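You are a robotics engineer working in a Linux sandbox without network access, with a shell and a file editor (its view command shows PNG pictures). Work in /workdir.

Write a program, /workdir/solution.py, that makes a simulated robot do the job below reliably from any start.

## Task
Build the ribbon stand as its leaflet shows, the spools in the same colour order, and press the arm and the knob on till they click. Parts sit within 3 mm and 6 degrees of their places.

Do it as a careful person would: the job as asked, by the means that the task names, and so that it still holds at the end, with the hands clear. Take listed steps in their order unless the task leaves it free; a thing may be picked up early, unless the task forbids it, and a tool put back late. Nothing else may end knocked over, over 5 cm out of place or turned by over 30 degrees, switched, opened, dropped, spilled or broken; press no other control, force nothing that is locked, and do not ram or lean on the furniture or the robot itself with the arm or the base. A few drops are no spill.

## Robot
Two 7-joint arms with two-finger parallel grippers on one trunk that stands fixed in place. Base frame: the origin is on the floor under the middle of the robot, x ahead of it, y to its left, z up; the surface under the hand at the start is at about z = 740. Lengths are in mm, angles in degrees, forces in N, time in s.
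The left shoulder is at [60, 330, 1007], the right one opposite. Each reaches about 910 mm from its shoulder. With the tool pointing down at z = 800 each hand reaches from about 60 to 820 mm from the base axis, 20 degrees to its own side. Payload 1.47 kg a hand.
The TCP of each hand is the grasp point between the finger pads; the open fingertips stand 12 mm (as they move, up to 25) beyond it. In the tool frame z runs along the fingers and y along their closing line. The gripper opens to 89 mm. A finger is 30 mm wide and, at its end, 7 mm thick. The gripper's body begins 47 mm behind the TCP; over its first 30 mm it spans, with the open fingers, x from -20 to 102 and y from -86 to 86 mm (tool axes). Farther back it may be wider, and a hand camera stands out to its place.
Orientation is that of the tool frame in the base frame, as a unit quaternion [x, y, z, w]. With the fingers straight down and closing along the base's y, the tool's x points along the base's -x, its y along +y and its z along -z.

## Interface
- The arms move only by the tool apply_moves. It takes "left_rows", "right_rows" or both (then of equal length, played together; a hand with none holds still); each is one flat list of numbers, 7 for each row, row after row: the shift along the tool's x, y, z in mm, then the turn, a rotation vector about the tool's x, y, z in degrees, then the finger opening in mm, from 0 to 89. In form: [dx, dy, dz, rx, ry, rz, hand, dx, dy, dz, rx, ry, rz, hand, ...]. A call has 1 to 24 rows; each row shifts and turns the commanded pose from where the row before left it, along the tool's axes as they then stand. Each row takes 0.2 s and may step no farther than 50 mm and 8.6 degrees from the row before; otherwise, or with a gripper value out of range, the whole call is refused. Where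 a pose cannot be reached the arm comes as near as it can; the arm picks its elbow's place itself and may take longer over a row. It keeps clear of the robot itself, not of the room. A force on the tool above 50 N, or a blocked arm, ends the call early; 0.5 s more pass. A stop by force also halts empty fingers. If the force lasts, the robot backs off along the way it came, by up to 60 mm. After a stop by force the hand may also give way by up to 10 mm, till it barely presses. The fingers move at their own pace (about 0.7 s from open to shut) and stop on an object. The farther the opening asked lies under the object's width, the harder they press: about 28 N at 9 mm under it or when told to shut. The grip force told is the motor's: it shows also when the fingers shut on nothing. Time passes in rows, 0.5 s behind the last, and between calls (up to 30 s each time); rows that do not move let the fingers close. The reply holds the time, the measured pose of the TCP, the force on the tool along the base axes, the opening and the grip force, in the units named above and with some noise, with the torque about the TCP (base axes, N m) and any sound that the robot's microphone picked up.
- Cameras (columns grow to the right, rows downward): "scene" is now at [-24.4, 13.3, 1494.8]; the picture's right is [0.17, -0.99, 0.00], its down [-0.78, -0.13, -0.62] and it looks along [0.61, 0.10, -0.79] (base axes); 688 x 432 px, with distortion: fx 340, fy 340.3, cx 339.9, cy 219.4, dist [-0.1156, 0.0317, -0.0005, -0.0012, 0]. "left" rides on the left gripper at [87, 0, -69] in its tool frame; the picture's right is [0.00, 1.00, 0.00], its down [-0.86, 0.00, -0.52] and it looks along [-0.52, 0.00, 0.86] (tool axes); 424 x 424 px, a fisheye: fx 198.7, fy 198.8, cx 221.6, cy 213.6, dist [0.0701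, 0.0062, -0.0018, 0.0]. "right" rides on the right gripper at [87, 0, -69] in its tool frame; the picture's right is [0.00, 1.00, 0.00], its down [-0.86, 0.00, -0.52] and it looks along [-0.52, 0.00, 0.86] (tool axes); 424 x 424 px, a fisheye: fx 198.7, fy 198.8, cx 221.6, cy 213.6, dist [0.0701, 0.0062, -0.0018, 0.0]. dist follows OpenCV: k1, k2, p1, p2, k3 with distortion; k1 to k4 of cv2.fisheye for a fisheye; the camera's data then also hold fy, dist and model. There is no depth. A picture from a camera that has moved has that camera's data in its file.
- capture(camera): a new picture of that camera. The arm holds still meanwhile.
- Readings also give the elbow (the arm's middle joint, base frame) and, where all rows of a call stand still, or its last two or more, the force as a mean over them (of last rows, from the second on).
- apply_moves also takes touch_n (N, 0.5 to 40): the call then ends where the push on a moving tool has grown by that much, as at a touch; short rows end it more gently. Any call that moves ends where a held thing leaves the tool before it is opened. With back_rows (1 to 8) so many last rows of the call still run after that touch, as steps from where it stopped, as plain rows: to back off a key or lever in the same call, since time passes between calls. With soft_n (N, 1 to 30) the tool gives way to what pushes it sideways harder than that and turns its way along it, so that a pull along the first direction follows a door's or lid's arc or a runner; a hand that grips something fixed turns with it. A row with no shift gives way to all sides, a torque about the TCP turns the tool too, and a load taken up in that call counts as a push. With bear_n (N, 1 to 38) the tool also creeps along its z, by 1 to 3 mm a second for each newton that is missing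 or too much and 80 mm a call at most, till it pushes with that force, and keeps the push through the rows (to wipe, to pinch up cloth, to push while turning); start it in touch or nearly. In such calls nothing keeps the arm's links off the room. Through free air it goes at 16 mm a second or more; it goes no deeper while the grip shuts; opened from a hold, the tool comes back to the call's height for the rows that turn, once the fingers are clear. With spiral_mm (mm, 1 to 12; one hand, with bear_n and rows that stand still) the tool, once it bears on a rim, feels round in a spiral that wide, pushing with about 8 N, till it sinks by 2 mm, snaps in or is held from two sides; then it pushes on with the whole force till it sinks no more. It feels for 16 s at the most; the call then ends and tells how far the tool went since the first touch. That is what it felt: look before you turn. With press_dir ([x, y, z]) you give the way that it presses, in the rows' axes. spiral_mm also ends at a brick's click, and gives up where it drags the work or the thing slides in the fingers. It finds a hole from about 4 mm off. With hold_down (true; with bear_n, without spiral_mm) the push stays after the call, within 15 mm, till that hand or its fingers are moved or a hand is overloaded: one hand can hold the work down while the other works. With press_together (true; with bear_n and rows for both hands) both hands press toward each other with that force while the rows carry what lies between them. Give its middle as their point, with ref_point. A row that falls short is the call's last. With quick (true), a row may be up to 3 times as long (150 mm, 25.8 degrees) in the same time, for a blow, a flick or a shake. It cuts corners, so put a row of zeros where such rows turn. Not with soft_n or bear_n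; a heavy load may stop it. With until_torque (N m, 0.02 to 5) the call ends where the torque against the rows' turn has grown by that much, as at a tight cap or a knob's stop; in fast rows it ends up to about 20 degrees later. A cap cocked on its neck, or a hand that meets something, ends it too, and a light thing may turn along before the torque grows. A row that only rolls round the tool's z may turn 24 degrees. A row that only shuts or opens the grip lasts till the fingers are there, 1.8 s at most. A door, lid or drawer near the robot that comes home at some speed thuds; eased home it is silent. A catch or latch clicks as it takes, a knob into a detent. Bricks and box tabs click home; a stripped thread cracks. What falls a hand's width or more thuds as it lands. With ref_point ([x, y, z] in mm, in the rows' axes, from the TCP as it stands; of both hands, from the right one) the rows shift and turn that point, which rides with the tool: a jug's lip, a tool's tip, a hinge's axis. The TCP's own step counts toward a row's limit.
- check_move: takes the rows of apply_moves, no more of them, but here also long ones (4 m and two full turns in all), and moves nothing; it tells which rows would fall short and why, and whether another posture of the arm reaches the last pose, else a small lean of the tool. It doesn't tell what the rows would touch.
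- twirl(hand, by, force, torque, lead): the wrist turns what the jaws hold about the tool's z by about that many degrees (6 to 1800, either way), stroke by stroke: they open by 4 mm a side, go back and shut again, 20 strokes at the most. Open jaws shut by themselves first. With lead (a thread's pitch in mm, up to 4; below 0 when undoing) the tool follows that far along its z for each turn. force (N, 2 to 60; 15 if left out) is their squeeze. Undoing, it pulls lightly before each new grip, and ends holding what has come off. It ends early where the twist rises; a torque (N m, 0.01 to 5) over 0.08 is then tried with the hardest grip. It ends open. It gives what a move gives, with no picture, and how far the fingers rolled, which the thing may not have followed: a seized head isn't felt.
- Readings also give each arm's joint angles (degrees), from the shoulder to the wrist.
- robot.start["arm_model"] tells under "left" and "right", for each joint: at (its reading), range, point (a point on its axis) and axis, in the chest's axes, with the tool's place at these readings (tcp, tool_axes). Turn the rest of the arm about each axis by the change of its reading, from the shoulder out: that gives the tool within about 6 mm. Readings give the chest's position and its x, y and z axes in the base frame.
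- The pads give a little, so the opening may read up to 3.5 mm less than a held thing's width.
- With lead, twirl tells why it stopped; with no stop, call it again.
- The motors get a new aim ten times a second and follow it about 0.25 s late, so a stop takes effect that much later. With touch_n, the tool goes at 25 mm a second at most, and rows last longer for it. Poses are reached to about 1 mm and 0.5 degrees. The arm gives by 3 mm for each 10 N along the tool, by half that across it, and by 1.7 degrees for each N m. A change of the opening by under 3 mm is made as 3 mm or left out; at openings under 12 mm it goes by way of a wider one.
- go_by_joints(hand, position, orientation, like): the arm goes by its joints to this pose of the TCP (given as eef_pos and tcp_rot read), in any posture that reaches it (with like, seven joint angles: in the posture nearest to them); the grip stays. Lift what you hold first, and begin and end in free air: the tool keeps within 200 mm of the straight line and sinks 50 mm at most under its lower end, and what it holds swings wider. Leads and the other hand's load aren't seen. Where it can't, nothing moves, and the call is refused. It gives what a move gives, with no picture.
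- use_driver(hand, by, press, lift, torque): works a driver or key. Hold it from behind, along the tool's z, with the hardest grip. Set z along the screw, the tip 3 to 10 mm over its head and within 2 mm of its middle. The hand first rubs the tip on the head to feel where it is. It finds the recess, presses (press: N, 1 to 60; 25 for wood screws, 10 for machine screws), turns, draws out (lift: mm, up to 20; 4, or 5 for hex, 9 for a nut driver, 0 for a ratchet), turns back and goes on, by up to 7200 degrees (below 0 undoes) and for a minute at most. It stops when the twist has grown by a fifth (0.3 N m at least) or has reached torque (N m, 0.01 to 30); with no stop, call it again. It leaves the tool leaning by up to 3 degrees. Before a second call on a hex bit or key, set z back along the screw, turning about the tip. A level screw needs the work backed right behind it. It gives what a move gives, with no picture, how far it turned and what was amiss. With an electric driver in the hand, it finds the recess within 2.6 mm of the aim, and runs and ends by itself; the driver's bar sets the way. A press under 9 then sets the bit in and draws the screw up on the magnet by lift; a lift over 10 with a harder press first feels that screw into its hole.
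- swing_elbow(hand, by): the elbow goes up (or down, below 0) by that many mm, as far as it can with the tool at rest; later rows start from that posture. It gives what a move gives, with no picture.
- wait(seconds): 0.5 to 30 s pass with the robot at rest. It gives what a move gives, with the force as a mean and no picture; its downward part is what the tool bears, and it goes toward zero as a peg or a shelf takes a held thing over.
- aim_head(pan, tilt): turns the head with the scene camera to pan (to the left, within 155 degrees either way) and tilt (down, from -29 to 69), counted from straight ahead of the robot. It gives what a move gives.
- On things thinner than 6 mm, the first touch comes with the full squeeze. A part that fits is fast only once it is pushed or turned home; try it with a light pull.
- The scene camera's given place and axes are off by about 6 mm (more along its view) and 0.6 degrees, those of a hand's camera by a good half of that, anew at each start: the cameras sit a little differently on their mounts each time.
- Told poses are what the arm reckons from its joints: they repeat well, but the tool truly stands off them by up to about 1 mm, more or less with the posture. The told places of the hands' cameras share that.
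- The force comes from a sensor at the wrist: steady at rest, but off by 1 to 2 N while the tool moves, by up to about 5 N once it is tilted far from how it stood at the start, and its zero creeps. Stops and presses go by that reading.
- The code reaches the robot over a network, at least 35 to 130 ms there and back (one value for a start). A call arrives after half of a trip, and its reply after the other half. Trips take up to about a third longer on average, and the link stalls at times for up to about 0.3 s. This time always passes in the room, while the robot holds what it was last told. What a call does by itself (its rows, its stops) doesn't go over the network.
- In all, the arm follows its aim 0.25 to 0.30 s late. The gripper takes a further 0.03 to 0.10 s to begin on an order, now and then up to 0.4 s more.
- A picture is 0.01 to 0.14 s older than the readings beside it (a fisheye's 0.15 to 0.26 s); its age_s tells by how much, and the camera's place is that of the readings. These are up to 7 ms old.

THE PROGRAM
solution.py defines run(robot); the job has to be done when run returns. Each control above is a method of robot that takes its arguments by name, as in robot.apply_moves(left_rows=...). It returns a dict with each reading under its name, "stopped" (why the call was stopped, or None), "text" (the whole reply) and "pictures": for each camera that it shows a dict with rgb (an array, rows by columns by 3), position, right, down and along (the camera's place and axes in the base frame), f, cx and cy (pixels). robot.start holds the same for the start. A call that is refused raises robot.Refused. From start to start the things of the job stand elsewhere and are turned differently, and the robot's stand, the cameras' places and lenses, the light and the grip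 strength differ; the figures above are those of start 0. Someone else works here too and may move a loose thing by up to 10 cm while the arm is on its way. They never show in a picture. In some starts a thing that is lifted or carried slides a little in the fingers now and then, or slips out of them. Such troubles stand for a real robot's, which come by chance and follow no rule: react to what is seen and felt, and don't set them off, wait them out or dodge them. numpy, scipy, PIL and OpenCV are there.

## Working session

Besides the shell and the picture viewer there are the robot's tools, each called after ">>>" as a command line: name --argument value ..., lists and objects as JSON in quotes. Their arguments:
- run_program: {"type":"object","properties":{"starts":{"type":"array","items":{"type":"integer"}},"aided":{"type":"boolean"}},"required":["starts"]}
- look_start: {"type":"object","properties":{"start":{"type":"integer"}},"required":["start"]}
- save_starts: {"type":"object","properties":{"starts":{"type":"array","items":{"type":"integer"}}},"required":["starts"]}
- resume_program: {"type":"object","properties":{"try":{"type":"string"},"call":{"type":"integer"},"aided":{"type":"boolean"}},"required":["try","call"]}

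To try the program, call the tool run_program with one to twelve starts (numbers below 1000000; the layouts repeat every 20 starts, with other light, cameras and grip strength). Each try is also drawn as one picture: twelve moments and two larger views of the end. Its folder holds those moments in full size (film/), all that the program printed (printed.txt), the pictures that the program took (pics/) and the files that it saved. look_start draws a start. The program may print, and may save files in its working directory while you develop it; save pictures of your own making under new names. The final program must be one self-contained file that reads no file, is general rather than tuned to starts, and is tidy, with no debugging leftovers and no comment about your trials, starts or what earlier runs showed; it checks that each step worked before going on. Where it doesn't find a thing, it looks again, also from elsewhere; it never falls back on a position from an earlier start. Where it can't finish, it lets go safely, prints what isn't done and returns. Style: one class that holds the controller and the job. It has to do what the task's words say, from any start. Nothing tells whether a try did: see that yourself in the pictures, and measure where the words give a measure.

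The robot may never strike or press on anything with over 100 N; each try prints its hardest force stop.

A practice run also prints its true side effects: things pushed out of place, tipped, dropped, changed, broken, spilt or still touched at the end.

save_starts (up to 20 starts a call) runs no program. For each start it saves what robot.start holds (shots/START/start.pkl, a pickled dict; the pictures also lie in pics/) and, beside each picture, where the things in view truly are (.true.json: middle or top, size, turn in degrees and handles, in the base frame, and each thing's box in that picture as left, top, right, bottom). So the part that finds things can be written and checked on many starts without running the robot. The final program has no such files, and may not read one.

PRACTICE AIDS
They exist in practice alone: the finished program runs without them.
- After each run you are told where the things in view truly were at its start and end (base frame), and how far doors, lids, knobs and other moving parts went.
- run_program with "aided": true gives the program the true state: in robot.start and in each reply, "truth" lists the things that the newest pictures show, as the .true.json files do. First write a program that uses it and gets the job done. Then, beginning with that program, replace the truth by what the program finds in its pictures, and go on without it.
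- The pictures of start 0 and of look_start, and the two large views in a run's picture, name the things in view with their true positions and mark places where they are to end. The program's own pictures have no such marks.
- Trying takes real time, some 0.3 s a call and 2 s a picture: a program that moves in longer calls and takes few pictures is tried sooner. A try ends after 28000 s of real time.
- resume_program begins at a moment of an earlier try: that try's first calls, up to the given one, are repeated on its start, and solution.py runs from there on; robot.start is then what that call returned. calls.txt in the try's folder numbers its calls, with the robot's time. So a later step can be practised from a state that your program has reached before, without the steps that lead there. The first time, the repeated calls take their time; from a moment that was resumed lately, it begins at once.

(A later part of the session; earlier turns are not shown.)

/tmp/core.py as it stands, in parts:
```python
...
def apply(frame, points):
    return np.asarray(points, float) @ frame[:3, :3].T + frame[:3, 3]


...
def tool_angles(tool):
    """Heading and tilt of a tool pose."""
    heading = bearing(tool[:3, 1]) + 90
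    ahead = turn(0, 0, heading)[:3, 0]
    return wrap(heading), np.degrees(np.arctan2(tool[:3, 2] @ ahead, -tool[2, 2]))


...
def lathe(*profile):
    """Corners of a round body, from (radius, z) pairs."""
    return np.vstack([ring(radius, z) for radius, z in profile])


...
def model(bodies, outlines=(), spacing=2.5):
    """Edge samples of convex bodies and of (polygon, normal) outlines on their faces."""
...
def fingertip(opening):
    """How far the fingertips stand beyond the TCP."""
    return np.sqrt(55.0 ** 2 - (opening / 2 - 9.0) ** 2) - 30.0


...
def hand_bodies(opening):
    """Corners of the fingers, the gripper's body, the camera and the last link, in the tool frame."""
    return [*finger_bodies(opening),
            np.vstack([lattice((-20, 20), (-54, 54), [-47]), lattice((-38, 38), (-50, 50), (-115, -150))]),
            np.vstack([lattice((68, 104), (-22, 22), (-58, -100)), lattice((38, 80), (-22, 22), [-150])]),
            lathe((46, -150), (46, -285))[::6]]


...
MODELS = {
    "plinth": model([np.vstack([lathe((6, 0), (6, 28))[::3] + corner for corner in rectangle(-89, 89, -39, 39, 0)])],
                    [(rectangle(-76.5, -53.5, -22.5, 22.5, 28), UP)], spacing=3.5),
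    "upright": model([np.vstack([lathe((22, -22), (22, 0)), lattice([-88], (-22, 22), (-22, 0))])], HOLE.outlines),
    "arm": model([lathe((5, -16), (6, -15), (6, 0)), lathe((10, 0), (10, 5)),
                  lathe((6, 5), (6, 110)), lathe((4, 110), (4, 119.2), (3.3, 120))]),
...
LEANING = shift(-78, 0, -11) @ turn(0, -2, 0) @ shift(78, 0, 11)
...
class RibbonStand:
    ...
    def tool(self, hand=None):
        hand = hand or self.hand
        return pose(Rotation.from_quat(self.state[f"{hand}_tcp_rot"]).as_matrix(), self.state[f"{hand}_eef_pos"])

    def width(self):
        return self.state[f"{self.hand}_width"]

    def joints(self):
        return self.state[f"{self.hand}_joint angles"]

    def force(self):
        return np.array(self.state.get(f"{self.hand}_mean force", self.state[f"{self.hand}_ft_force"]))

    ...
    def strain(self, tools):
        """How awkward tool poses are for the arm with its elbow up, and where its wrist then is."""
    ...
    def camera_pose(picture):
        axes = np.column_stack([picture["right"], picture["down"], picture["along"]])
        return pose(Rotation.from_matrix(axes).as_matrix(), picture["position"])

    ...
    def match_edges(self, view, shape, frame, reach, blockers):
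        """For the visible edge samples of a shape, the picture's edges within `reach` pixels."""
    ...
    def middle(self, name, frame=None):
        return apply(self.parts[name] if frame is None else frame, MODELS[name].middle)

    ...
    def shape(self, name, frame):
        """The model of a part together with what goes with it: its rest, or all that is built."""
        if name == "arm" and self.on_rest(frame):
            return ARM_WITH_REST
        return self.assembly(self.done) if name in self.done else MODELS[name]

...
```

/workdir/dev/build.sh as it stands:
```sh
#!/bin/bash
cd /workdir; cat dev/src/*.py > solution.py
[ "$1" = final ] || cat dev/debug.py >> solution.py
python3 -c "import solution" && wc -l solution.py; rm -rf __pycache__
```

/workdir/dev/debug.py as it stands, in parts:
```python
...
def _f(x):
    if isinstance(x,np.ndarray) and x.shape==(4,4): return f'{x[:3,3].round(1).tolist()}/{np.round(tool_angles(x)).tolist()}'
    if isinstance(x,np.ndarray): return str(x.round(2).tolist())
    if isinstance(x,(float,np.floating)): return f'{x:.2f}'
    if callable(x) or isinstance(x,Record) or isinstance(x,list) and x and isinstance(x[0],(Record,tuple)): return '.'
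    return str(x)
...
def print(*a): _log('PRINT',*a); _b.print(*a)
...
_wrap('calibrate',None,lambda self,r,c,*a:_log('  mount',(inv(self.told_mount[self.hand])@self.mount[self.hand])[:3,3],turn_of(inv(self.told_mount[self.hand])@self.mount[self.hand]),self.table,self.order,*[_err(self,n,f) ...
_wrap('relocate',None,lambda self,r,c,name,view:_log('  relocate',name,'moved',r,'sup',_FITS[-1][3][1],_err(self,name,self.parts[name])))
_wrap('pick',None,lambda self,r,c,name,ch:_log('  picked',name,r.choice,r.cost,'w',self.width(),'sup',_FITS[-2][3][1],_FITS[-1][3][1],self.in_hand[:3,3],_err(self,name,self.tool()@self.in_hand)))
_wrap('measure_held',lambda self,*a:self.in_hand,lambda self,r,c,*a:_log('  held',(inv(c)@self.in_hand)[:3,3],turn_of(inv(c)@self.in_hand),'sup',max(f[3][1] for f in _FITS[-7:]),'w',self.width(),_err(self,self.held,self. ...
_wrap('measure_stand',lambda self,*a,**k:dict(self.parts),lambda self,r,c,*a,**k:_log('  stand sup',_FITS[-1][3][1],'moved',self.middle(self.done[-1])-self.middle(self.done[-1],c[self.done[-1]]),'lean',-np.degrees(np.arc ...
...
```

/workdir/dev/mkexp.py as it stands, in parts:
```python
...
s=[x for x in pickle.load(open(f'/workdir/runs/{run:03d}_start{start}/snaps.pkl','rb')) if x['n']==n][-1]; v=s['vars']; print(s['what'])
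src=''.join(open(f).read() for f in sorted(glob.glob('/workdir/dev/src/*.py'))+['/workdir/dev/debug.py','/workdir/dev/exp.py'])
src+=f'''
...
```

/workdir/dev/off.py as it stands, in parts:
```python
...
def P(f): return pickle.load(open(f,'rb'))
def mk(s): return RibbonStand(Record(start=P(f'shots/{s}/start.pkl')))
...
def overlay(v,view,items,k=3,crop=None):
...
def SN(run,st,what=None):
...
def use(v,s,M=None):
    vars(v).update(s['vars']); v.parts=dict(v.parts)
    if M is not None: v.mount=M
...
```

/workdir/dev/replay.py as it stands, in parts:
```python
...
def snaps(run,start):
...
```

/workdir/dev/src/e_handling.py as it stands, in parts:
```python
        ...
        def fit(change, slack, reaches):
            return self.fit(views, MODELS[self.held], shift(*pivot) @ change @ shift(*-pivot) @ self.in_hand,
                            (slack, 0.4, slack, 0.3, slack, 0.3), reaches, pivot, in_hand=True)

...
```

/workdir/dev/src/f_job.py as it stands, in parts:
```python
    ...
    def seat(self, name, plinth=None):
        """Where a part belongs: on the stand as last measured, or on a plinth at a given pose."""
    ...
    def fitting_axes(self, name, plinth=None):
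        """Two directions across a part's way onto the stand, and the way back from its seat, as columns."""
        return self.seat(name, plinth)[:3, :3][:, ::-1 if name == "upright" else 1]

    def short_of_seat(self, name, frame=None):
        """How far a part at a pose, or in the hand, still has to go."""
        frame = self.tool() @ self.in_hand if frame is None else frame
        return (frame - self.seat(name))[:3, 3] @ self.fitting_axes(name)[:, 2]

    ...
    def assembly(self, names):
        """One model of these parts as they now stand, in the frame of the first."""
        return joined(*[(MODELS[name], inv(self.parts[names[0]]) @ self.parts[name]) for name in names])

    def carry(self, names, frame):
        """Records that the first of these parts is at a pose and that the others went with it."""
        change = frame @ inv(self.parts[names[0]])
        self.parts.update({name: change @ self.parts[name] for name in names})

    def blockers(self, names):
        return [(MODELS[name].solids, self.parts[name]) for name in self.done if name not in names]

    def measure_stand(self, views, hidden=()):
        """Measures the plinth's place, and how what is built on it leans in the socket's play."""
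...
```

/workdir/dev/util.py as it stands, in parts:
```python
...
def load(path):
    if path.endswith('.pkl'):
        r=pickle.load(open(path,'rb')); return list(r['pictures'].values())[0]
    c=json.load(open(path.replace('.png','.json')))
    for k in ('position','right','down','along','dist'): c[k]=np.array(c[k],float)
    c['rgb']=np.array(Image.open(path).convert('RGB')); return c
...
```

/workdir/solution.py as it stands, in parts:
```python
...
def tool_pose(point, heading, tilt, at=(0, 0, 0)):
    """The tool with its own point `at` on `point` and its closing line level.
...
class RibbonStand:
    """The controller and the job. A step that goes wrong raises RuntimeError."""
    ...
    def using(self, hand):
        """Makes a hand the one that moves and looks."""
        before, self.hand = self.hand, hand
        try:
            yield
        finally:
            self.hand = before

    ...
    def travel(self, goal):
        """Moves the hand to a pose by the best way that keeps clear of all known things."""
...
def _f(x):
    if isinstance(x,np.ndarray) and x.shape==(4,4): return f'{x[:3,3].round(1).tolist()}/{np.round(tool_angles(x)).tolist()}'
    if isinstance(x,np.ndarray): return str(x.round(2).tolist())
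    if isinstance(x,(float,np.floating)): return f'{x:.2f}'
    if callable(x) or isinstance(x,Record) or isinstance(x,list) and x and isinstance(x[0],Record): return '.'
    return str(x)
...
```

```bash
cd /workdir && python3 - <<'E'
import re,glob
s=open('dev/debug.py').read()
s=s.replace("isinstance(x,list) and x and isinstance(x[0],Record): return '.'","isinstance(x,list) and x and isinstance(x[0],(Record,tuple)): return '.'")
open('dev/debug.py','w').write(s)
for f in glob.glob('runs/02[5-7]_*/log.txt'):
    L=[l[:l.index('[(np')]+'\n' if '[(np' in l else l for l in open(f) if re.match(r'^ *\d+ ',l) and not re.match(r'^ *\d\.\d',l)]
    open(f,'w').write(''.join(L))
E
dev/L 27 14 | awk '$1>=765 && $1<=1660' | grep -E 'recovered|picked|Trouble|feed|held|!|set_down' | cut -c1-150 | head -40; python3 - <<'E'
import pickle
S=pickle.load(open('/workdir/runs/027_start9/snaps.pkl','rb'))
print([t for t in S[-5]['truth'] if 'knob' in t['name']])
E
cat dev/off.py | head -40
```

```text
 765 recovered [615.6,207.46,753.11] [1,0,-0] knob err[-0.4,0.5,0.1]t90 cpu 7.96
 789 picked knob (0,-10,9) 3.16 w 26.00 sup 0.81 0.65 [-18.63,0.36,19.41] knob err[-0.3,1,14.7]t90
 789 set_down [672.7,223.8,761.4]/[-80,80] [675.6,207.5,740.1]/[-80,180] t 992.50
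 797 PRINT Trouble: the left hand met something.
 799 set_down [606.7,199.6,769.2]/[-136,-10] [622,214.7,753.1]/[-136,90] t 1005.50
 882 recovered [615.1,208.13,753.11] [1,0,-0] knob err[0.1,1.1,0.1]t90 cpu 13.88
 908 picked knob (0,-20,9) 3.37 w 26.00 sup 0.83 0.73 [-17.23,0.41,25.07] knob err[-1,0.4,14.2]t90
 908 set_down [601.3,196.6,764.2]/[40,70] [615.1,208.1,740.1]/[40,180] t 1165.70
 949 picked knob (60,49,0) 0.71 w 25.60 sup 0.51 0.65 [-18,0.42,25.77] knob err[0.5,0.1,13.6]t0
 957 held [-0.57,0.13,-3.94] [0.02,0.97,0.01] sup 0.83 w 25.60 knob err[-0.8,-4.7,1.7]t92
 980 held [0.28,0.12,0.07] [0.01,-0.05,0] sup 0.81 w 25.60 knob err[0.2,-4.8,1.8]t93
 989 feed True [0,0] 4.90 [1.6,1.7,-0.9]
1010 PRINT Trouble: the knob is not on the stand.
1101 recovered nothing cpu 12.44
1111 PRINT Trouble: the knob is not on the stand.
1182 recovered nothing cpu 12.26
1195 PRINT Trouble: the knob is not on the stand.
1273 recovered [642.71,58.31,782.43] [-0.04,-0.17,0.98] knob err[0.7,1.3,4.4]t180 cpu 13.63
1297 picked knob (0,-20,9) 4.07 w 25.20 sup 0.46 0.51 [-8.02,0.3,32.69] knob err[1.2,-0.9,19.7]t180
1297 set_down [640.7,129.6,771.3]/[100,-10] [642.7,118.3,740.1]/[-80,180] t 1718.10
1302 ! apply_moves stopped in row 1 (left hand): the force on the tool changed by as much as was asked; the commanded pose now lies on the row's line 
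1303 ! apply_moves stopped in row 1 (left hand): the force on the tool changed by as much as was asked; the commanded pose now lies on the row's line 
1332 picked knob (-80,49,0) 0.77 w 25.60 sup 0.76 0.77 [-16.35,0.35,27.03] knob err[0.2,1.1,14.2]t180
1348 held [0.62,0.26,4.6] [0.02,-0.01,0] sup 0.85 w 25.60 knob err[1.7,3.6,1.7]t88
1367 held [0.06,0.05,0.03] [0,-0,0] sup 0.83 w 25.60 knob err[1.2,3.9,1.3]t89
1382 feed False [0.79,-0.06] 11.90 [2.7,8.5,1.3]
1394 held [-0.01,0.03,0.05] [0,0,0] sup 0.82 w 25.60 knob err[2,4.1,1.9]t88
1405 feed False [1.35,-0.47] 11.10 [1.9,9.7,1.6]
1417 held [-0.02,-0.06,0.04] [-0,0,-0] sup 0.83 w 25.20 knob err[1.9,3.8,1.6]t88
1426 feed False [-0.8,-0.36] 11.00 [1.9,9.8,2.1]
1438 held [0.02,0.05,0] [0,0,0] sup 0.81 w 25.20 knob err[1.1,3.4,2]t88
1446 feed False [2.14,-0.14] 11.68 [2,8.8,1.7]
1461 held [-0.02,-0.07,0.03] [-0,0,-0] sup 0.82 w 25.20 knob err[1.1,4.1,1.3]t88
1472 feed False [0.46,1.23] 11.44 [1.4,9,1.5]
1485 held [0.02,0.03,-0.05] [0,0,0] sup 0.84 w 25.20 knob err[1.6,4.1,1.4]t88
1496 feed False [0.41,-1.67] 11.55 [2,8.8,1.5]
1508 held [-0.03,0.05,0.01] [0,0,0] sup 0.83 w 25.20 knob err[1.8,3.9,1.4]t88
1521 feed False [-2.32,-0.28] 10.71 [2.6,9.3,1.3]
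1533 held [-0.01,0,-0.04] [0,0,0] sup 0.85 w 25.20 knob err[1.8,4,1.5]t88
1546 feed False [3.63,-0.81] 11.07 [2.6,9.6,1.3]
[{'name': 'ribbon stand knob', 'centre': [515.0, 149.0, 750.0], 'size': [26.0, 25.0, 20.0], 'yaw': -87.0, 'tilt': 0, 'foot_top_z': [740.0, 760.0]}]
import sys,glob,pickle,time,os; sys.path.insert(0,'/workdir/dev'); os.chdir('/workdir')
import util
src=''.join(open(f).read() for f in sorted(glob.glob('dev/src/*.py')))
open('/tmp/core.py','w').write(src)
exec(compile(src,'/tmp/core.py','exec'))
def P(f): return pickle.load(open(f,'rb'))
def mk(s): return RibbonStand(Record(start=P(f'shots/{s}/start.pkl')))
def vw(v,f):
    r=P(f)
    if 'state' in r: v.state=r['state']
    x=v.make_view(r['pictures']['left']); x.truth=r.get('truth'); return x
def overlay(v,view,items,k=3,crop=None):
    im=cv2.resize(view.rgb.astype(np.uint8),None,fx=k,fy=k,interpolation=cv2.INTER_CUBIC); allp=[]
    for shape,T in items:
        m=v.match_edges(view,shape,T,2,[])
        for p,d,s in zip(v.project(view,apply(T,m.points)),m.distance,m.strength):
            q=((p+.5)*k-.5).round().astype(int); allp.append(q)
            cv2.circle(im,tuple(q),0,(0,255,0) if abs(d)<.8 and s>.4 else (255,0,0),-1)
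    if crop and allp:
        c=np.clip(np.mean(allp,0).astype(int)-crop//2,0,424*k-crop); im=im[c[1]:c[1]+crop,c[0]:c[0]+crop]
    return im
def pv(v,f,w=88.9):
    v.state=dict(v.state,left_width=w); return v.make_view(util.load(f))
def pics(run): return sorted(glob.glob(f'runs/{run}/pics/*_left.png'),key=lambda f:int(os.path.basename(f).split('_')[0]))[1:]
def SN(run,st,what=None):
    d=f'runs/{run:03d}_start{st}/'; S=P(d+'snaps.pkl'); v=mk(st%20); cache={}
    caps=[(k['camera'],r) for n,k,r in P(d+'rec.pkl')[1] if n=='capture']
    files=sorted(glob.glob(d+'pics/*_left.png')+glob.glob(d+'pics/*_right.png'),key=lambda f:int(os.path.basename(f).split('_')[0]))[-len(caps):]
    def un(a):
        if isinstance(a,dict) and 'view' in a:
            k=a['view']
            if k not in cache:
                v.state={a['hand']+'_width':a['w']}; v.hand,v.held,v.in_hand=a['hand'],a['held'],a['in_hand']
                cache[k]=v.make_view(dict(caps[k][1]['pictures'][v.hand],rgb=cv2.imread(files[k])[...,::-1])); cache[k].file=files[k]; cache[k].truth=caps[k][1].get('truth')
            return cache[k]
        return [un(x) for x in a] if isinstance(a,list) else a
    S=[s for s in S if what is None or s['what'] in what]
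    for s in S:
        v.told_mount=s['vars']['told_mount']; s['args']=un(s['args'])
        s['views']=[w for a in s['args'] for w in (a if isinstance(a,list) else [a]) if hasattr(w,'rgb')]
```

```bash
cd /workdir && sed -n 40,70p dev/off.py; cat > dev/t17.py <<'E'
from off import *
v,S=SN(27,14,['relocate','measure_held'])
ims=[]
for s in S:
    if s['n']<620 or s['n']>1350: continue
    use(v,s); w=s['views'][0]
    T=s['after']['knob'] if s['what']=='relocate' else w.tool@s['in_hand']
    im=overlay(v,w,[(MODELS['knob'],T)],k=4,crop=320); im=(255*(im/255.)**0.7).astype(np.uint8)
    cv2.putText(im,f"{s['n']} {s['what'][:9]}",(4,14),0,.5,(255,255,0)); ims.append(im)
ims+= [ims[0]*0]*(-len(ims)%4)
cv2.imwrite('v/a.png',np.vstack([np.hstack(ims[i:i+4]) for i in range(0,len(ims),4)])[...,::-1])
E
cd dev && python3 t17.py 2>&1 | tail -5
```

```text
        s['views']=[w for a in s['args'] for w in (a if isinstance(a,list) else [a]) if hasattr(w,'rgb')]
    return S
def use(v,s,M=None):
    vars(v).update(s['vars']); v.parts=dict(v.parts)
    if M is not None: v.mount=M
def recal(v,S):
    s=[x for x in S if x['what']=='calibrate'][-1]; use(v,s); v.calibrate(*s['args']); return v.mount
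Traceback (most recent call last):
  File "/workdir/dev/t17.py", line 2, in <module>
    v,S=SN(27,14,['relocate','measure_held'])
    ^^^
ValueError: too many values to unpack (expected 2)
```

View /workdir/v/a.png

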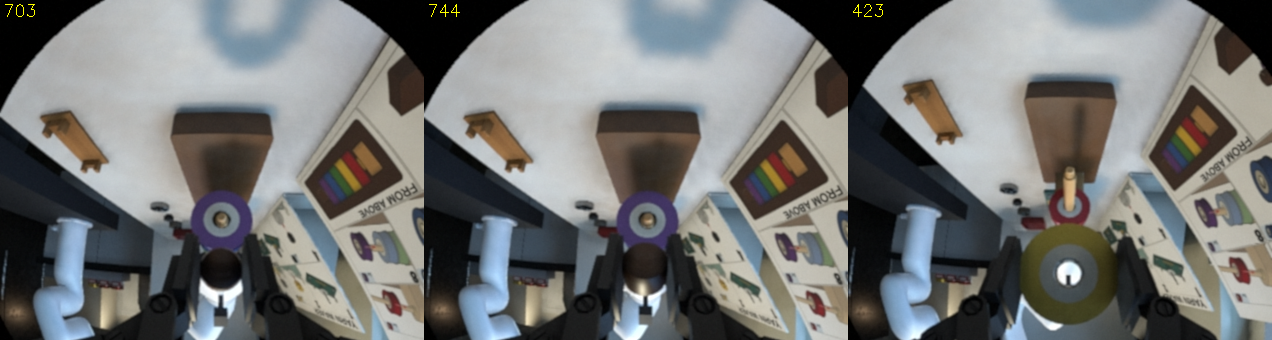

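```bash
cd /workdir/dev && sed -i "s/^v,S=SN(27,14,\(.*\))$/S=SN(27,14,\1); v=mk(14)/" t17.py && python3 t17.py 2>&1 | tail -5
```

```text
(no output)
```

View /workdir/v/a.png

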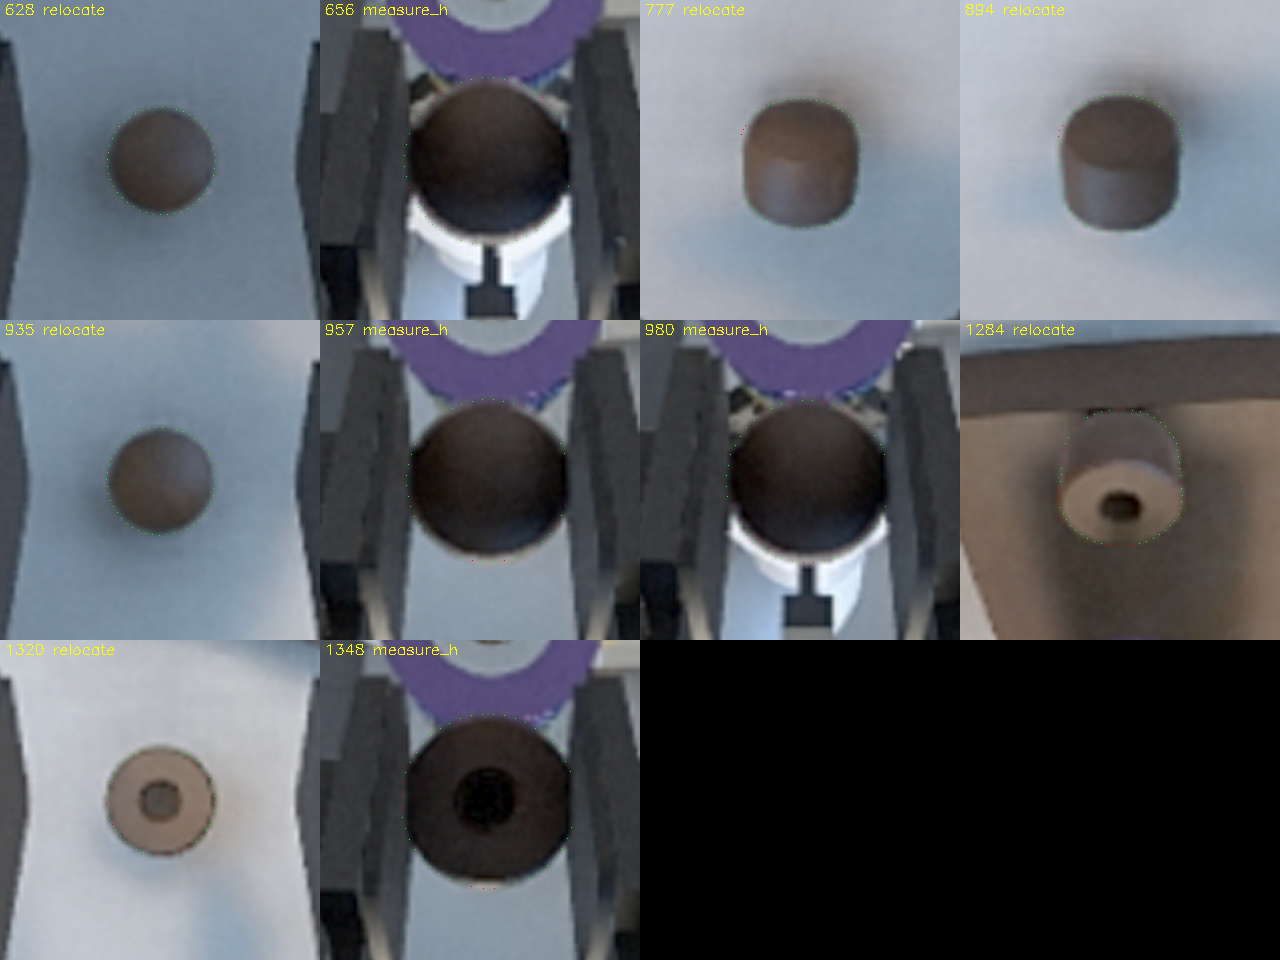

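```bash
cd /workdir/dev && cat > t18.py <<'E'
from off import *
# knob feed force profiles
import re
for run,st in [(25,8)]+[(27,s) for s in (9,10,13,14,15,16,17,18,19)]:
    d=f'runs/{run:03d}_start{st}/'; C=P(d+'rec.pkl')[1]; S=P(d+'snaps.pkl'); v=mk(st)
    s=[x for x in S if x['what']=='measure_stand' and x['vars']['held']=='knob'][0]
    L=[l for l in open(d+'log.txt') if ' feed ' in l and int(l.split()[0])>s['n']][0]; n=int(L.split()[0])
    s=[x for x in S if x['what']=='measure_stand' and x['n']<n][-1]; use(v,s); v.parts=s['after']
    k=max(i for i in range(s['n'],n) if C[i][0]=='wait'); v.state=C[k][2]; f0=v.force(); out=[]
    for i in range(k+1,n+6):
        v.state=C[i][2]
        if v.width()>30: break
        out.append(f"{v.short_of_seat('knob'):.1f}:{((v.force()-f0)@v.fitting_axes('knob'))[2]:.1f}"+('|' if i==n-1 else '')+('*' if C[i][2].get('heard') else ''))
    print(st,*out)
E
python3 t18.py; cat > t19.py <<'E'
from off import *
S=SN(27,14,['relocate']); v=mk(14)
V=[s for s in S if s['n'] in(777,894,1284)]
def score(prof):
    M=model([lathe(*prof)]); out=[]
    for s in V[:2]:
        use(v,s); w=s['views'][0]
        T,sup=v.fit([w],M,s['after']['knob'],(3,3,.1,.1,.1,5),(3,2,2,2)); m=v.match_edges(w,M,T,2,[])
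        out+=[np.sqrt(np.average(np.minimum(m.distance**2,1),weights=m.length*m.strength)),sup]
    return np.round(out,2)
for prof in [((13,0),(13,15),(11,17.5),(6,19.4),(1,20)),((13,0),(13,11),(12,17),(6,19.3),(1,20)),((13,0),(13,11),(11.5,18),(1,20)),((13,0),(13,11),(11,18),(1,20)),((13,0),(13,11),(10.5,19),(1,20)),((13,0),(13,11),(10,20)),((13,0),(13,12),(11,17),(7,20)),((13,0),(13,10),(12,15),(9,19),(1,20)),((13,0),(12,17),(1,20)),((13,0),(13,11),(9.1,20)),((12,0),(13,2),(13,11),(11,17),(7,20))]: print(prof,score(prof))
E
python3 t19.py; cd ..; dev/C 27 14 790 797 | cut -c1-130
```

```text
8 11.5:0.0 9.9:0.1 8.0:0.1 5.7:0.2 3.3:-0.1| 2.2:0.1 0.1:0.3 -0.1:2.8 -0.4:4.7 -0.5:6.2 -0.4:8.4
9 11.4:0.1 9.1:0.2 8.1:0.2 6.1:0.9 4.6:2.7| 3.4:-0.4 2.5:0.8 -0.3:0.2 -0.6:2.7 -1.1:4.5 -1.3:7.3
10 12.2:0.0 10.2:-0.1 7.9:0.1 5.5:-0.3 4.4:-0.1| 4.5:-0.2 2.7:-0.1 0.9:1.0 0.5:3.2 -4.6:0.1 -5.0:1.2
13 12.7:-0.1 10.0:0.2 8.6:1.3 7.9:3.2 3.3:0.0| 3.3:-0.3 1.3:0.6 1.2:3.1 1.4:5.7 1.2:8.1 0.1:9.7*
14 11.3:0.1 10.2:0.0 8.3:1.5 7.6:3.3 7.6:5.6 6.5:6.4 4.9:6.4| 5.4:2.8 4.6:4.7 4.0:5.7 3.8:7.4 0.2:5.0 -0.1:8.5
15 11.4:-0.1 9.9:0.1 8.3:0.1 5.6:0.0 3.8:0.0| 3.6:1.3 3.2:3.3 2.1:4.8 -2.5:1.8 -2.6:5.4 -3.7:6.0
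16 12.0:0.2 9.4:0.1 7.4:0.0 6.1:0.1 4.2:0.5| 4.2:0.6 3.7:2.5 -1.5:-0.1 -2.2:0.6 -2.4:3.4 -2.6:4.6
17 11.6:0.2 9.9:0.2 7.8:-0.0 6.3:1.8 6.0:6.0 5.0:3.2 0.2:1.7| 0.1:2.3 -0.3:4.3 -1.0:6.6 -1.1:8.9 -2.1:12.0* -2.2:1.5
18 11.6:0.1 9.4:0.1 7.4:0.3 5.2:0.2 3.2:-0.1| 2.7:0.4 2.6:2.9 1.2:3.4 -0.5:5.0 -4.3:3.4 -4.9:4.5
19 12.4:-0.1 9.8:-0.1 8.3:-0.1 6.4:-0.1 3.5:-0.0| 3.8:0.1 2.7:0.3 1.0:0.8 -1.0:1.8 -3.8:2.0 -3.9:4.4
((13, 0), (13, 15), (11, 17.5), (6, 19.4), (1, 20)) [0.26 0.89 0.28 0.89]
((13, 0), (13, 11), (12, 17), (6, 19.3), (1, 20)) [0.17 0.9  0.2  0.9 ]
((13, 0), (13, 11), (11.5, 18), (1, 20)) [0.35 0.75 0.4  0.76]
((13, 0), (13, 11), (11, 18), (1, 20)) [0.39 0.74 0.46 0.73]
((13, 0), (13, 11), (10.5, 19), (1, 20)) [0.51 0.67 0.46 0.67]
((13, 0), (13, 11), (10, 20)) [0.54 0.61 0.54 0.64]
((13, 0), (13, 12), (11, 17), (7, 20)) [0.24 0.89 0.28 0.88]
((13, 0), (13, 10), (12, 15), (9, 19), (1, 20)) [0.31 0.88 0.34 0.87]
((13, 0), (12, 17), (1, 20)) [0.36 0.75 0.39 0.77]
((13, 0), (13, 11), (9.1, 20)) [0.56 0.64 0.47 0.65]
((12, 0), (13, 2), (13, 11), (11, 17), (7, 20)) [0.59 0.77 0.6  0.73]
791 apply 7 994.9 [626.2,206.4,781.3] F [1.1,-0.1,-0.5] M [0.0,0.15,-0.04] w 26.0  
792 apply 7 997.0 [653.7,217.2,778.2] F [0.6,0.1,-1.0] M [-0.12,0.05,-0.05] w 26.0  
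793 swing 1 998.1 [653.2,216.7,777.5] F [0.9,0.2,-0.6] M [-0.1,0.08,-0.11] w 26.0  
794 apply 6 1000.0 [674.2,225.6,779.5] F [1.0,1.1,5.4] M [0.42,0.19,-0.15] w 26.0  
795 apply 1 1000.9 [674.2,225.6,779.5] F [1.2,1.3,5.1] M [0.38,0.18,-0.2] w 26.0  
796 apply 1 1001.8 [674.2,225.4,779.2] F [2.4,3.7,12.5] M [1.14,0.38,-0.34] w 26.0  
797 apply 1 1002.7 [674.3,225.6,779.8] F [1.5,4.6,19.3] M [1.78,0.63,-0.38] w 26.0  
```

```bash
cd /workdir/dev && cat > t20.py <<'E'
from off import *
C=P('runs/027_start14/rec.pkl')[1]; v=mk(14)
for i in (791,793,796):
    v.state=C[i][2]; print(np.round(tool_angles(v.tool())),np.round(v.joints()),v.state['left_elbow'],v.strain(v.tool()[None])[1].round())
for run,st in [(25,8)]+[(27,s) for s in (9,10,13,14,15,16,17,18,19)]:
    d=f'runs/{run:03d}_start{st}/'; C=P(d+'rec.pkl')[1]; S=P(d+'snaps.pkl'); v=mk(st); out=[]
    for l in open(d+'log.txt'):
        if 'press 12' not in l: continue
        n=int(l.split()[0]); s=[x for x in S if x['what']=='measure_stand' and x['n']<n][-1]; use(v,s); v.parts=s['after']
        i=n+1
        while len(C[i][1]['left_rows'])==7: i+=1
        v.state=C[i-1][2]; ax=v.parts['plinth'][:3,0]
        g=(apply(v.tool()@v.in_hand,(0,0,0))-apply(v.tool('right'),(15,0,fingertip(18))))@ax-22-110*(v.held=='knob')
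        out.append(f"{v.held} {g:.1f} ({v.short_of_seat(v.held):.1f}) F{v.force()@ax:.0f}/{-np.dot(v.state['right_ft_force'],ax):.0f} {C[i-1][2].get('heard') or ''}")
    print(st,*out,sep=' | ')
E
python3 t20.py; cd ..; python3 - <<'E'
import cv2,glob,numpy as np
f=sorted(glob.glob('/workdir/runs/027_start14/film/*'));print(len(f),cv2.imread(f[0]).shape)
ims=[cv2.imread(f[k]) for k in (0,5,11)]
h,w=ims[0].shape[:2]
cv2.imwrite('/workdir/v/a.png',np.hstack([cv2.resize(i[:int(h*.6),int(w*a):int(w*(a+.3))],(400,500),interpolation=cv2.INTER_CUBIC) for i,a in zip(ims,(.65,.35,.3))]))
E
```

```text
[-96.  54.] [-160.  -60.  139.   82.   83.   94. -139.] [328.2, 267.9, 1121.1] [[617. 390. 967.]]
[-80.  79.] [-168.  -65.  146.   86.  106.  103. -143.] [343.9, 302.1, 1093.1] [[589. 445. 886.]]
[-80.  79.] [-166.  -66.  142.   86.  109.  106. -142.] [344.1, 292.8, 1087.1] [[589. 445. 886.]]
8 | arm -0.2 (-2.8) F15/14  | knob 0.5 (-1.4) F13/11 snap
9 | arm 1.1 (-2.1) F12/12  | knob -0.2 (-2.1) F8/8 snap
10 | arm -0.1 (-2.4) F14/12  | knob -5.3 (-5.7) F12/9 
13 | arm -0.8 (-2.1) F13/14  | knob -1.0 (0.1) F10/10 snap
14 | arm 0.1 (-3.2) F14/13  | knob 2.8 (-0.8) F16/15  | knob -6.8 (-4.5) F11/12 
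15 | arm 0.7 (0.4) F14/14  | knob -5.7 (-4.8) F14/18 snap
16 | arm 1.6 (-2.1) F13/13  | knob -1.5 (-3.2) F15/12 
17 | arm -0.3 (-3.7) F14/14 snap | knob 0.8 (-2.1) F12/10 snap
18 | arm -0.2 (-1.8) F11/10 snap | knob -6.0 (-5.6) F13/16 
19 | arm 1.9 (0.5) F13/13  | knob -2.5 (-4.1) F16/9 
12 (400, 640, 3)
```

View /workdir/v/a.png

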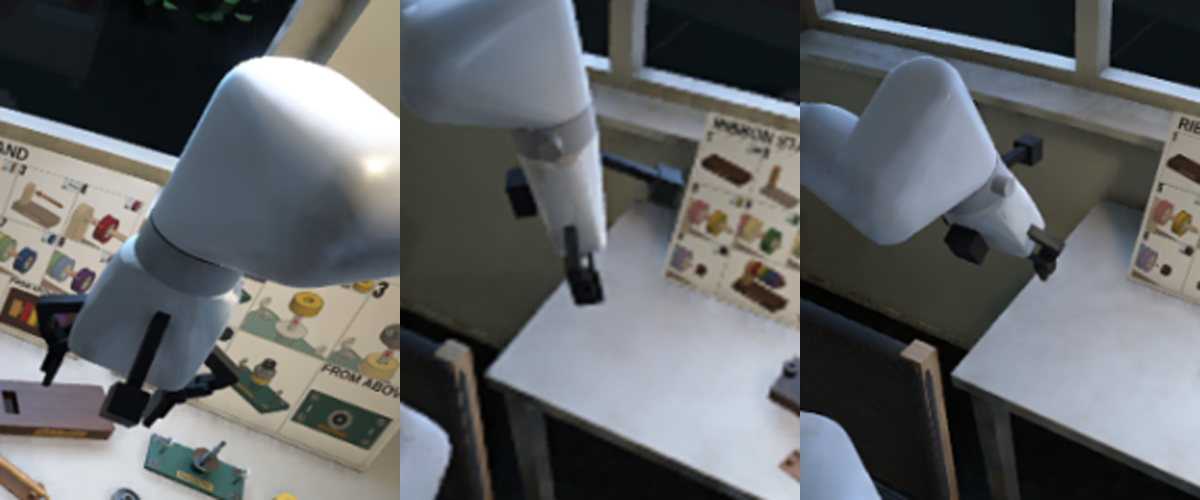

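```bash
cd /workdir && cat dev/src/*.py > solution.py && cat >> solution.py <<'E'
def run(robot):
    import pickle
    j=RibbonStand(robot); j.surroundings[:]=0; out=[]
    with j.using('right'): j.travel(tool_pose((430,-230,1050),20,0))
    for h,t in((90,0),(20,20)):
        j.travel(tool_pose((400,60,1100),h,t)); r=robot.capture(camera='scene'); out.append((r['pictures']['scene'],j.tool('left'),j.tool('right')))
    pickle.dump(out,open('hand.pkl','wb'))
E
```

```text
(no output)
```

>>> run_program --starts '[3]' --aided true

```text
start 3: the program ran to its end; ended at 24 s after 20 calls; force stops 0; side effects: none; picture: runs/028_start3/film.png
truly, at the start (base frame, mm): ribbon stand plinth middle [545.0, 110.0, 754.0], turned 89.0 degrees; ribbon stand upright middle [440.0, 311.0, 751.0], turned 90.0 degrees; satin ribbon spool middle [702.0, 477.0, 750.0], turned 8.0 degrees; satin ribbon spool middle [580.0, 399.0, 750.0], turned -176.0 degrees; satin ribbon spool middle [606.0, 271.0, 750.0], turned 23.0 degrees; satin ribbon spool middle [359.0, 310.0, 750.0], turned -177.0 degrees; satin ribbon spool middle [421.0, 434.0, 750.0], turned -175.0 degrees; ribbon stand arm middle [432.0, 26.0, 760.0], turned 13.0 degrees; ribbon stand knob middle [444.0, 171.0, 750.0], turned 27.0 degrees; dowel rest middle [434.0, 20.0, 750.0], turned -77.0 degrees; pressure cup middle [432.0, -155.0, 747.0], turned -90.0 degrees
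truly, at the end (base frame, mm): ribbon stand plinth middle [545.0, 110.0, 754.0], turned 89.0 degrees; ribbon stand upright middle [440.0, 311.0, 751.0], turned 90.0 degrees; satin ribbon spool middle [702.0, 477.0, 750.0], turned 8.0 degrees; satin ribbon spool middle [580.0, 399.0, 750.0], turned -176.0 degrees; satin ribbon spool middle [606.0, 271.0, 750.0], turned 23.0 degrees; satin ribbon spool middle [359.0, 310.0, 750.0], turned -177.0 degrees; satin ribbon spool middle [421.0, 434.0, 750.0], turned -175.0 degrees; ribbon stand arm middle [432.0, 26.0, 760.0], turned 13.0 degrees; ribbon stand knob middle [444.0, 171.0, 750.0], turned 27.0 degrees; waxer thumb nut middle [432.0, -235.0, 747.0], turned -90.0 degrees; worn wax ring middle [432.0, -315.0, 748.0], turned -90.0 degrees; pressure cup middle [432.0, -155.0, 747.0], turned -90.0 degrees; new wax ring middle [542.0, -385.0, 748.0], turned -90.0 degrees; dowel rest middle [434.0, 20.0, 750.0], turned -77.0 degrees; scrap tray middle [442.0, -445.0, 753.0], turned -90.0 degrees; yarn waxer leaflet middle [771.0, -295.0, 873.0], turned -90.0 degrees
```

```bash
cd /workdir && bash dev/build.sh && cd dev && cat > t21.py <<'E'
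from off import *
ims=[]
for p,L,R in P(glob.glob('runs/028_*/hand.pkl')[0]):
    k=3; im=cv2.resize(np.asarray(p['rgb'],np.uint8),None,fx=k,fy=k,interpolation=cv2.INTER_CUBIC); cam=RibbonStand.camera_pose(p)
    pr=lambda X:cv2.projectPoints(apply(inv(cam),X),np.zeros(3),np.zeros(3),np.array([[p['f'],0,p['cx']],[0,p['fy'],p['cy']],[0,0,1.]]),np.array(p['dist'],float))[0][:,0]*k
    for T in (L,R):
        for b in hand_bodies(89): cv2.polylines(im,[cv2.convexHull(pr(apply(T,b)).astype(np.int32))],True,(0,255,0))
    for T in (L,R)[:1+len(ims)]:
        c=pr(apply(T,[[0,0,-90]]))[0].astype(int); x=np.clip(c[0]-220,0,im.shape[1]-440); y=np.clip(c[1]-250,0,im.shape[0]-500); ims.append(im[y:y+500,x:x+440])
cv2.imwrite('v/a.png',np.hstack(ims)[...,::-1])
E
python3 t21.py
```

```text
1620 solution.py
```

View /workdir/v/a.png

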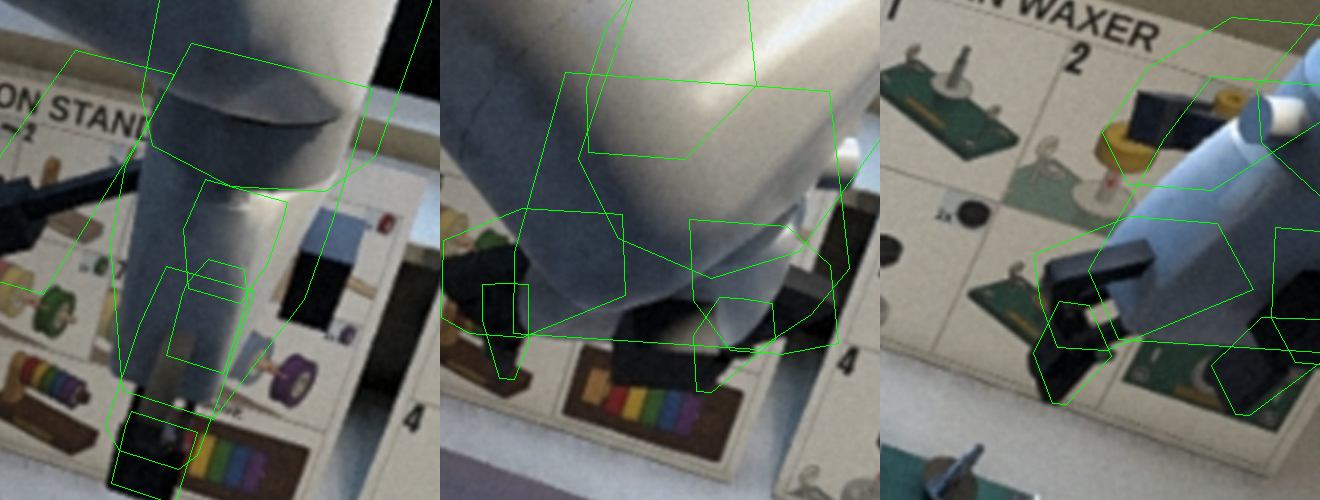

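```bash
cd /workdir/dev && cat > t21.py <<'E'
from off import *
from scipy.optimize import least_squares
p,L,R=P(glob.glob('runs/028_*/hand.pkl')[0])[0]; k=3; cam=RibbonStand.camera_pose(p)
pr=lambda X:cv2.projectPoints(apply(inv(cam)@L,X),np.zeros(3),np.zeros(3),np.array([[p['f'],0,p['cx']],[0,p['fy'],p['cy']],[0,0,1.]]),np.array(p['dist'],float))[0][:,0]*k
c=pr([[0,0,-90]])[0].astype(int); o=np.array([np.clip(c[0]-220,0,688*3-440),np.clip(c[1]-250,0,432*3-500)])
px=np.array([(318,205),(367,216),(354,259),(303,247),(279,316),(326,330)])+o
def f(q):
    a,b,y,z0,z1=q; return (pr([[a,y,z0],[b,y,z0],[b,-y,z0],[a,-y,z0],[a,-y,z1],[b,-y,z1]])-px).ravel()
r=least_squares(f,[-35,-55,20,-120,-80]); print(r.x.round(),r.fun.round())
E
python3 t21.py
cat > t22.py <<'E'
from off import *
import sys
TN={'plinth':'stand plinth','upright':'stand upright','arm':'stand arm','knob':'stand knob'}
def err(v,tr,name,T):
    m=v.middle(name,T); c=[m-t['centre'] for t in tr if TN.get(name,'spool') in t['name']]
    return min(c,key=norm) if c else np.full(3,np.nan)
def variant(v,views,sz,sy):
    top=v.done[1:]; seat=v.seat('upright')@LEANING
    T,_=v.fit(views,v.assembly(top),seat,(sy,sy,sz,.4,.4,.5),(6,4,3,2,2),apply(seat,(-78,0,-11)),blockers=v.blockers(top)); v.carry(top,T)
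def job(a):
    run,st=a; S=SN(run,st,['measure_stand']); v=mk(st); R=[]
    for s in S:
        if s['vars']['held'] in(None,'upright') or s['n']>1100: continue
        row=[]
        for opt in (None,(1,.4),(3,.4),(3,1)):
            use(v,s); v.measure_stand(s['views'])
            if opt: variant(v,s['views'],*opt)
            tr=s['truth']; ref=v.done[-1] if v.held in('arm','knob','purple','blue') else 'arm'
            e=err(v,tr,v.held,s['views'][-1].tool@v.in_hand)-err(v,tr,ref,v.parts[ref]); row.append(e@v.fitting_axes('arm'))
        R.append(row)
    return st,np.array(R)
from multiprocessing import Pool
A=Pool(4).map(job,[(25,8)]+[(27,s) for s in (9,10,13,14,15,16,17,18,19)])
for st,R in A: print(st,*[np.nanmedian(R[:,k],0).round(1) for k in range(R.shape[1])])
R=np.vstack([r for _,r in A]); print(np.sqrt(np.nanmean(np.minimum(R**2,9),0)).round(2).tolist())
E
nproc; OMP_NUM_THREADS=1 python3 t22.py
```

```text
[ -32.  -52.   16. -114.  -78.] [-0. -1. -1.  1. -0.  1.  1. -1.  0.  0.  1.  0.]
2
8 [-1.4  0.4 -1.5] [-1.   0.4 -1.4] [-0.4  0.4 -1.3] [-0.4  0.4 -1.3]
9 [-0.   0.2 -1.3] [ 0.   0.2 -1.1] [ 0.2  0.2 -1. ] [ 0.2  0.3 -1.1]
10 [ 0.1  0.4 -0.4] [ 0.1  0.4 -0.4] [ 0.2  0.4 -0.4] [ 0.1  0.3 -0.4]
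13 [ 0.2  0.2 -0.5] [ 0.2  0.2 -0.5] [ 0.2  0.1 -0.4] [ 0.2  0.1 -0.4]
14 [ 0.6  0.1 -0.3] [ 0.6  0.1 -0.3] [ 0.5  0.1 -0.4] [ 0.6  0.2 -0.4]
15 [ 0.4  1.  -0.1] [ 0.4  1.  -0.1] [ 0.   0.9 -0.1] [-0.  1. -0.]
16 [-0.2  0.1 -0.8] [-0.1  0.1 -0.7] [ 0.   0.1 -0.7] [ 0.   0.1 -0.7]
17 [-0.1  0.1 -0.9] [-0.   0.2 -0.9] [ 0.1  0.2 -0.8] [-0.   0.2 -0.8]
18 [ 0.1 -0.  -0.5] [ 0.4  0.  -0.4] [ 0.5  0.  -0.3] [ 0.6  0.1 -0.4]
19 [-0.   0.3 -0.4] [ 0.2  0.3 -0.4] [ 0.3  0.3 -0.3] [ 0.2  0.3 -0.4]
[[0.67, 0.51, 1.35], [0.68, 0.51, 1.33], [0.79, 0.5, 1.32], [0.8, 0.53, 1.31]]
```

```bash
cd /workdir/dev; cat > t23.py <<'E'
from off import *
import sys
for a in sys.argv[1:]:
    run,st=map(int,a.split('_')); d=f'runs/{run:03d}_start{st}/'; C=P(d+'rec.pkl')[1]; S=P(d+'snaps.pkl'); v=mk(st%20)
    s=[x for x in S if x['what']=='measure_stand' and x['vars']['held']=='knob'][0]
    n=int([l for l in open(d+'log.txt') if ' feed ' in l and int(l.split()[0])>s['n']][0].split()[0]); use(v,s); v.parts=s['after']; ax=v.parts['plinth'][:3,0]; o=v.middle('knob',v.seat('knob'))
    print(st)
    for i in range(n-3,n+15):
        v.state=r=C[i][2]
        if 'left_width' not in r: continue
        T={t['name'].split()[-1]:t for t in r.get('truth',[])}; g=lambda k:f"{(np.array(T[k]['centre'])-o)@ax:.0f},z{T[k]['centre'][2]:.0f},t{T[k]['tilt']}" if k in T else '-'
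        m=v.middle('knob',v.tool()@v.in_hand)
        print(i+1,f"{(m-o)@ax:.1f},z{m[2]:.1f} tilt{tool_angles(v.tool())[1]:.1f} F{v.force()@ax:.0f} w{v.width():.1f} R{(v.tool('right')[:3,3]-o)@ax:.1f}",g('knob'),g('upright'),g('plinth')[:3])
        if v.width()>30: break
E
python3 t23.py 27_10 27_14
```

```text
10
650 7.9,z830.0 tilt-42.4 F-0 w25.6 R-172.5 15,z830,t91 -133,z803,t92 -69
651 5.5,z831.0 tilt-42.3 F-0 w25.6 R-172.6 13,z831,t91 -133,z803,t92 -69
652 4.4,z831.0 tilt-42.2 F-0 w25.6 R-172.5 12,z830,t91 -133,z803,t92 -69
653 4.5,z831.0 tilt-42.2 F-0 w25.6 R-172.5 12,z830,t91 -133,z803,t92 -69
654 2.7,z830.7 tilt-42.3 F-0 w25.6 R-172.5 10,z830,t91 -133,z803,t92 -69
655 0.9,z830.7 tilt-42.2 F1 w25.6 R-172.5 8,z830,t91 -133,z803,t92 -69
656 0.5,z831.3 tilt-42.3 F3 w25.6 R-172.7 8,z831,t91 -133,z803,t92 -69
657 -4.6,z831.7 tilt-42.4 F-0 w25.6 R-171.6 3,z831,t91 -133,z803,t92 -68
658 -5.0,z831.7 tilt-42.2 F1 w25.6 R-171.6 2,z831,t91 -133,z803,t92 -68
659 -5.3,z831.9 tilt-42.2 F5 w25.6 R-171.7 2,z831,t91 -133,z803,t92 -68
660 -5.3,z831.9 tilt-42.1 F7 w25.6 R-171.6 2,z832,t91 -133,z803,t92 -68
661 -5.5,z831.9 tilt-42.1 F9 w25.6 R-171.7 2,z832,t91 -133,z803,t92 -68
662 -5.6,z832.1 tilt-41.7 F12 w25.6 R-171.5 2,z832,t91 -133,z804,t92 -68
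663 -5.1,z832.0 tilt-41.7 F1 w25.6 R-171.6 2,z832,t91 -133,z804,t92 -68
664 -5.0,z832.1 tilt-41.8 F-0 w25.6 R-171.6 2,z832,t91 -133,z804,t92 -68
665 -5.0,z832.1 tilt-41.8 F-0 w38.4 R-171.9 2,z831,t92 -133,z804,t92 -68
14
669 7.7,z832.0 tilt-43.2 F6 w26.0 R-173.5 8,z830,t92 -133,z803,t91 -68
670 6.6,z832.5 tilt-43.2 F7 w26.0 R-174.1 7,z831,t93 -134,z803,t91 -69
671 5.0,z832.1 tilt-43.1 F7 w26.0 R-174.5 6,z830,t100 -135,z803,t91 -69
672 5.4,z832.1 tilt-43.2 F3 w26.0 R-174.1 6,z830,t100 -134,z803,t91 -69
673 4.7,z832.8 tilt-43.1 F5 w26.0 R-174.6 6,z831,t100 -135,z803,t91 -69
674 4.1,z833.8 tilt-43.0 F6 w26.0 R-175.4 6,z832,t100 -135,z803,t90 -69
675 3.9,z833.9 tilt-43.0 F8 w26.0 R-175.6 6,z832,t100 -135,z803,t90 -69
676 0.3,z833.5 tilt-43.0 F5 w26.0 R-175.2 2,z830,t118 -135,z803,t90 -69
677 0.0,z833.5 tilt-42.7 F9 w26.0 R-174.7 2,z830,t118 -135,z803,t91 -69
678 -0.1,z833.7 tilt-42.7 F10 w26.0 R-174.9 2,z830,t118 -135,z803,t91 -69
679 -0.2,z834.1 tilt-42.6 F13 w26.0 R-174.8 2,z831,t118 -135,z803,t90 -69
680 -0.3,z834.4 tilt-42.5 F14 w26.0 R-174.8 2,z831,t118 -135,z803,t90 -69
681 -0.7,z834.2 tilt-42.4 F16 w26.0 R-174.7 2,z831,t118 -135,z804,t90 -69
682 -1.1,z835.2 tilt-42.2 F3 w26.0 R-175.4 2,z832,t118 -135,z804,t90 -69
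683 -0.9,z834.8 tilt-42.2 F3 w26.0 R-175.1 2,z831,t118 -135,z803,t90 -69
684 -1.5,z835.1 tilt-42.2 F1 w38.8 R-172.4 145,z754,t83 -133,z803,t92 -68
```

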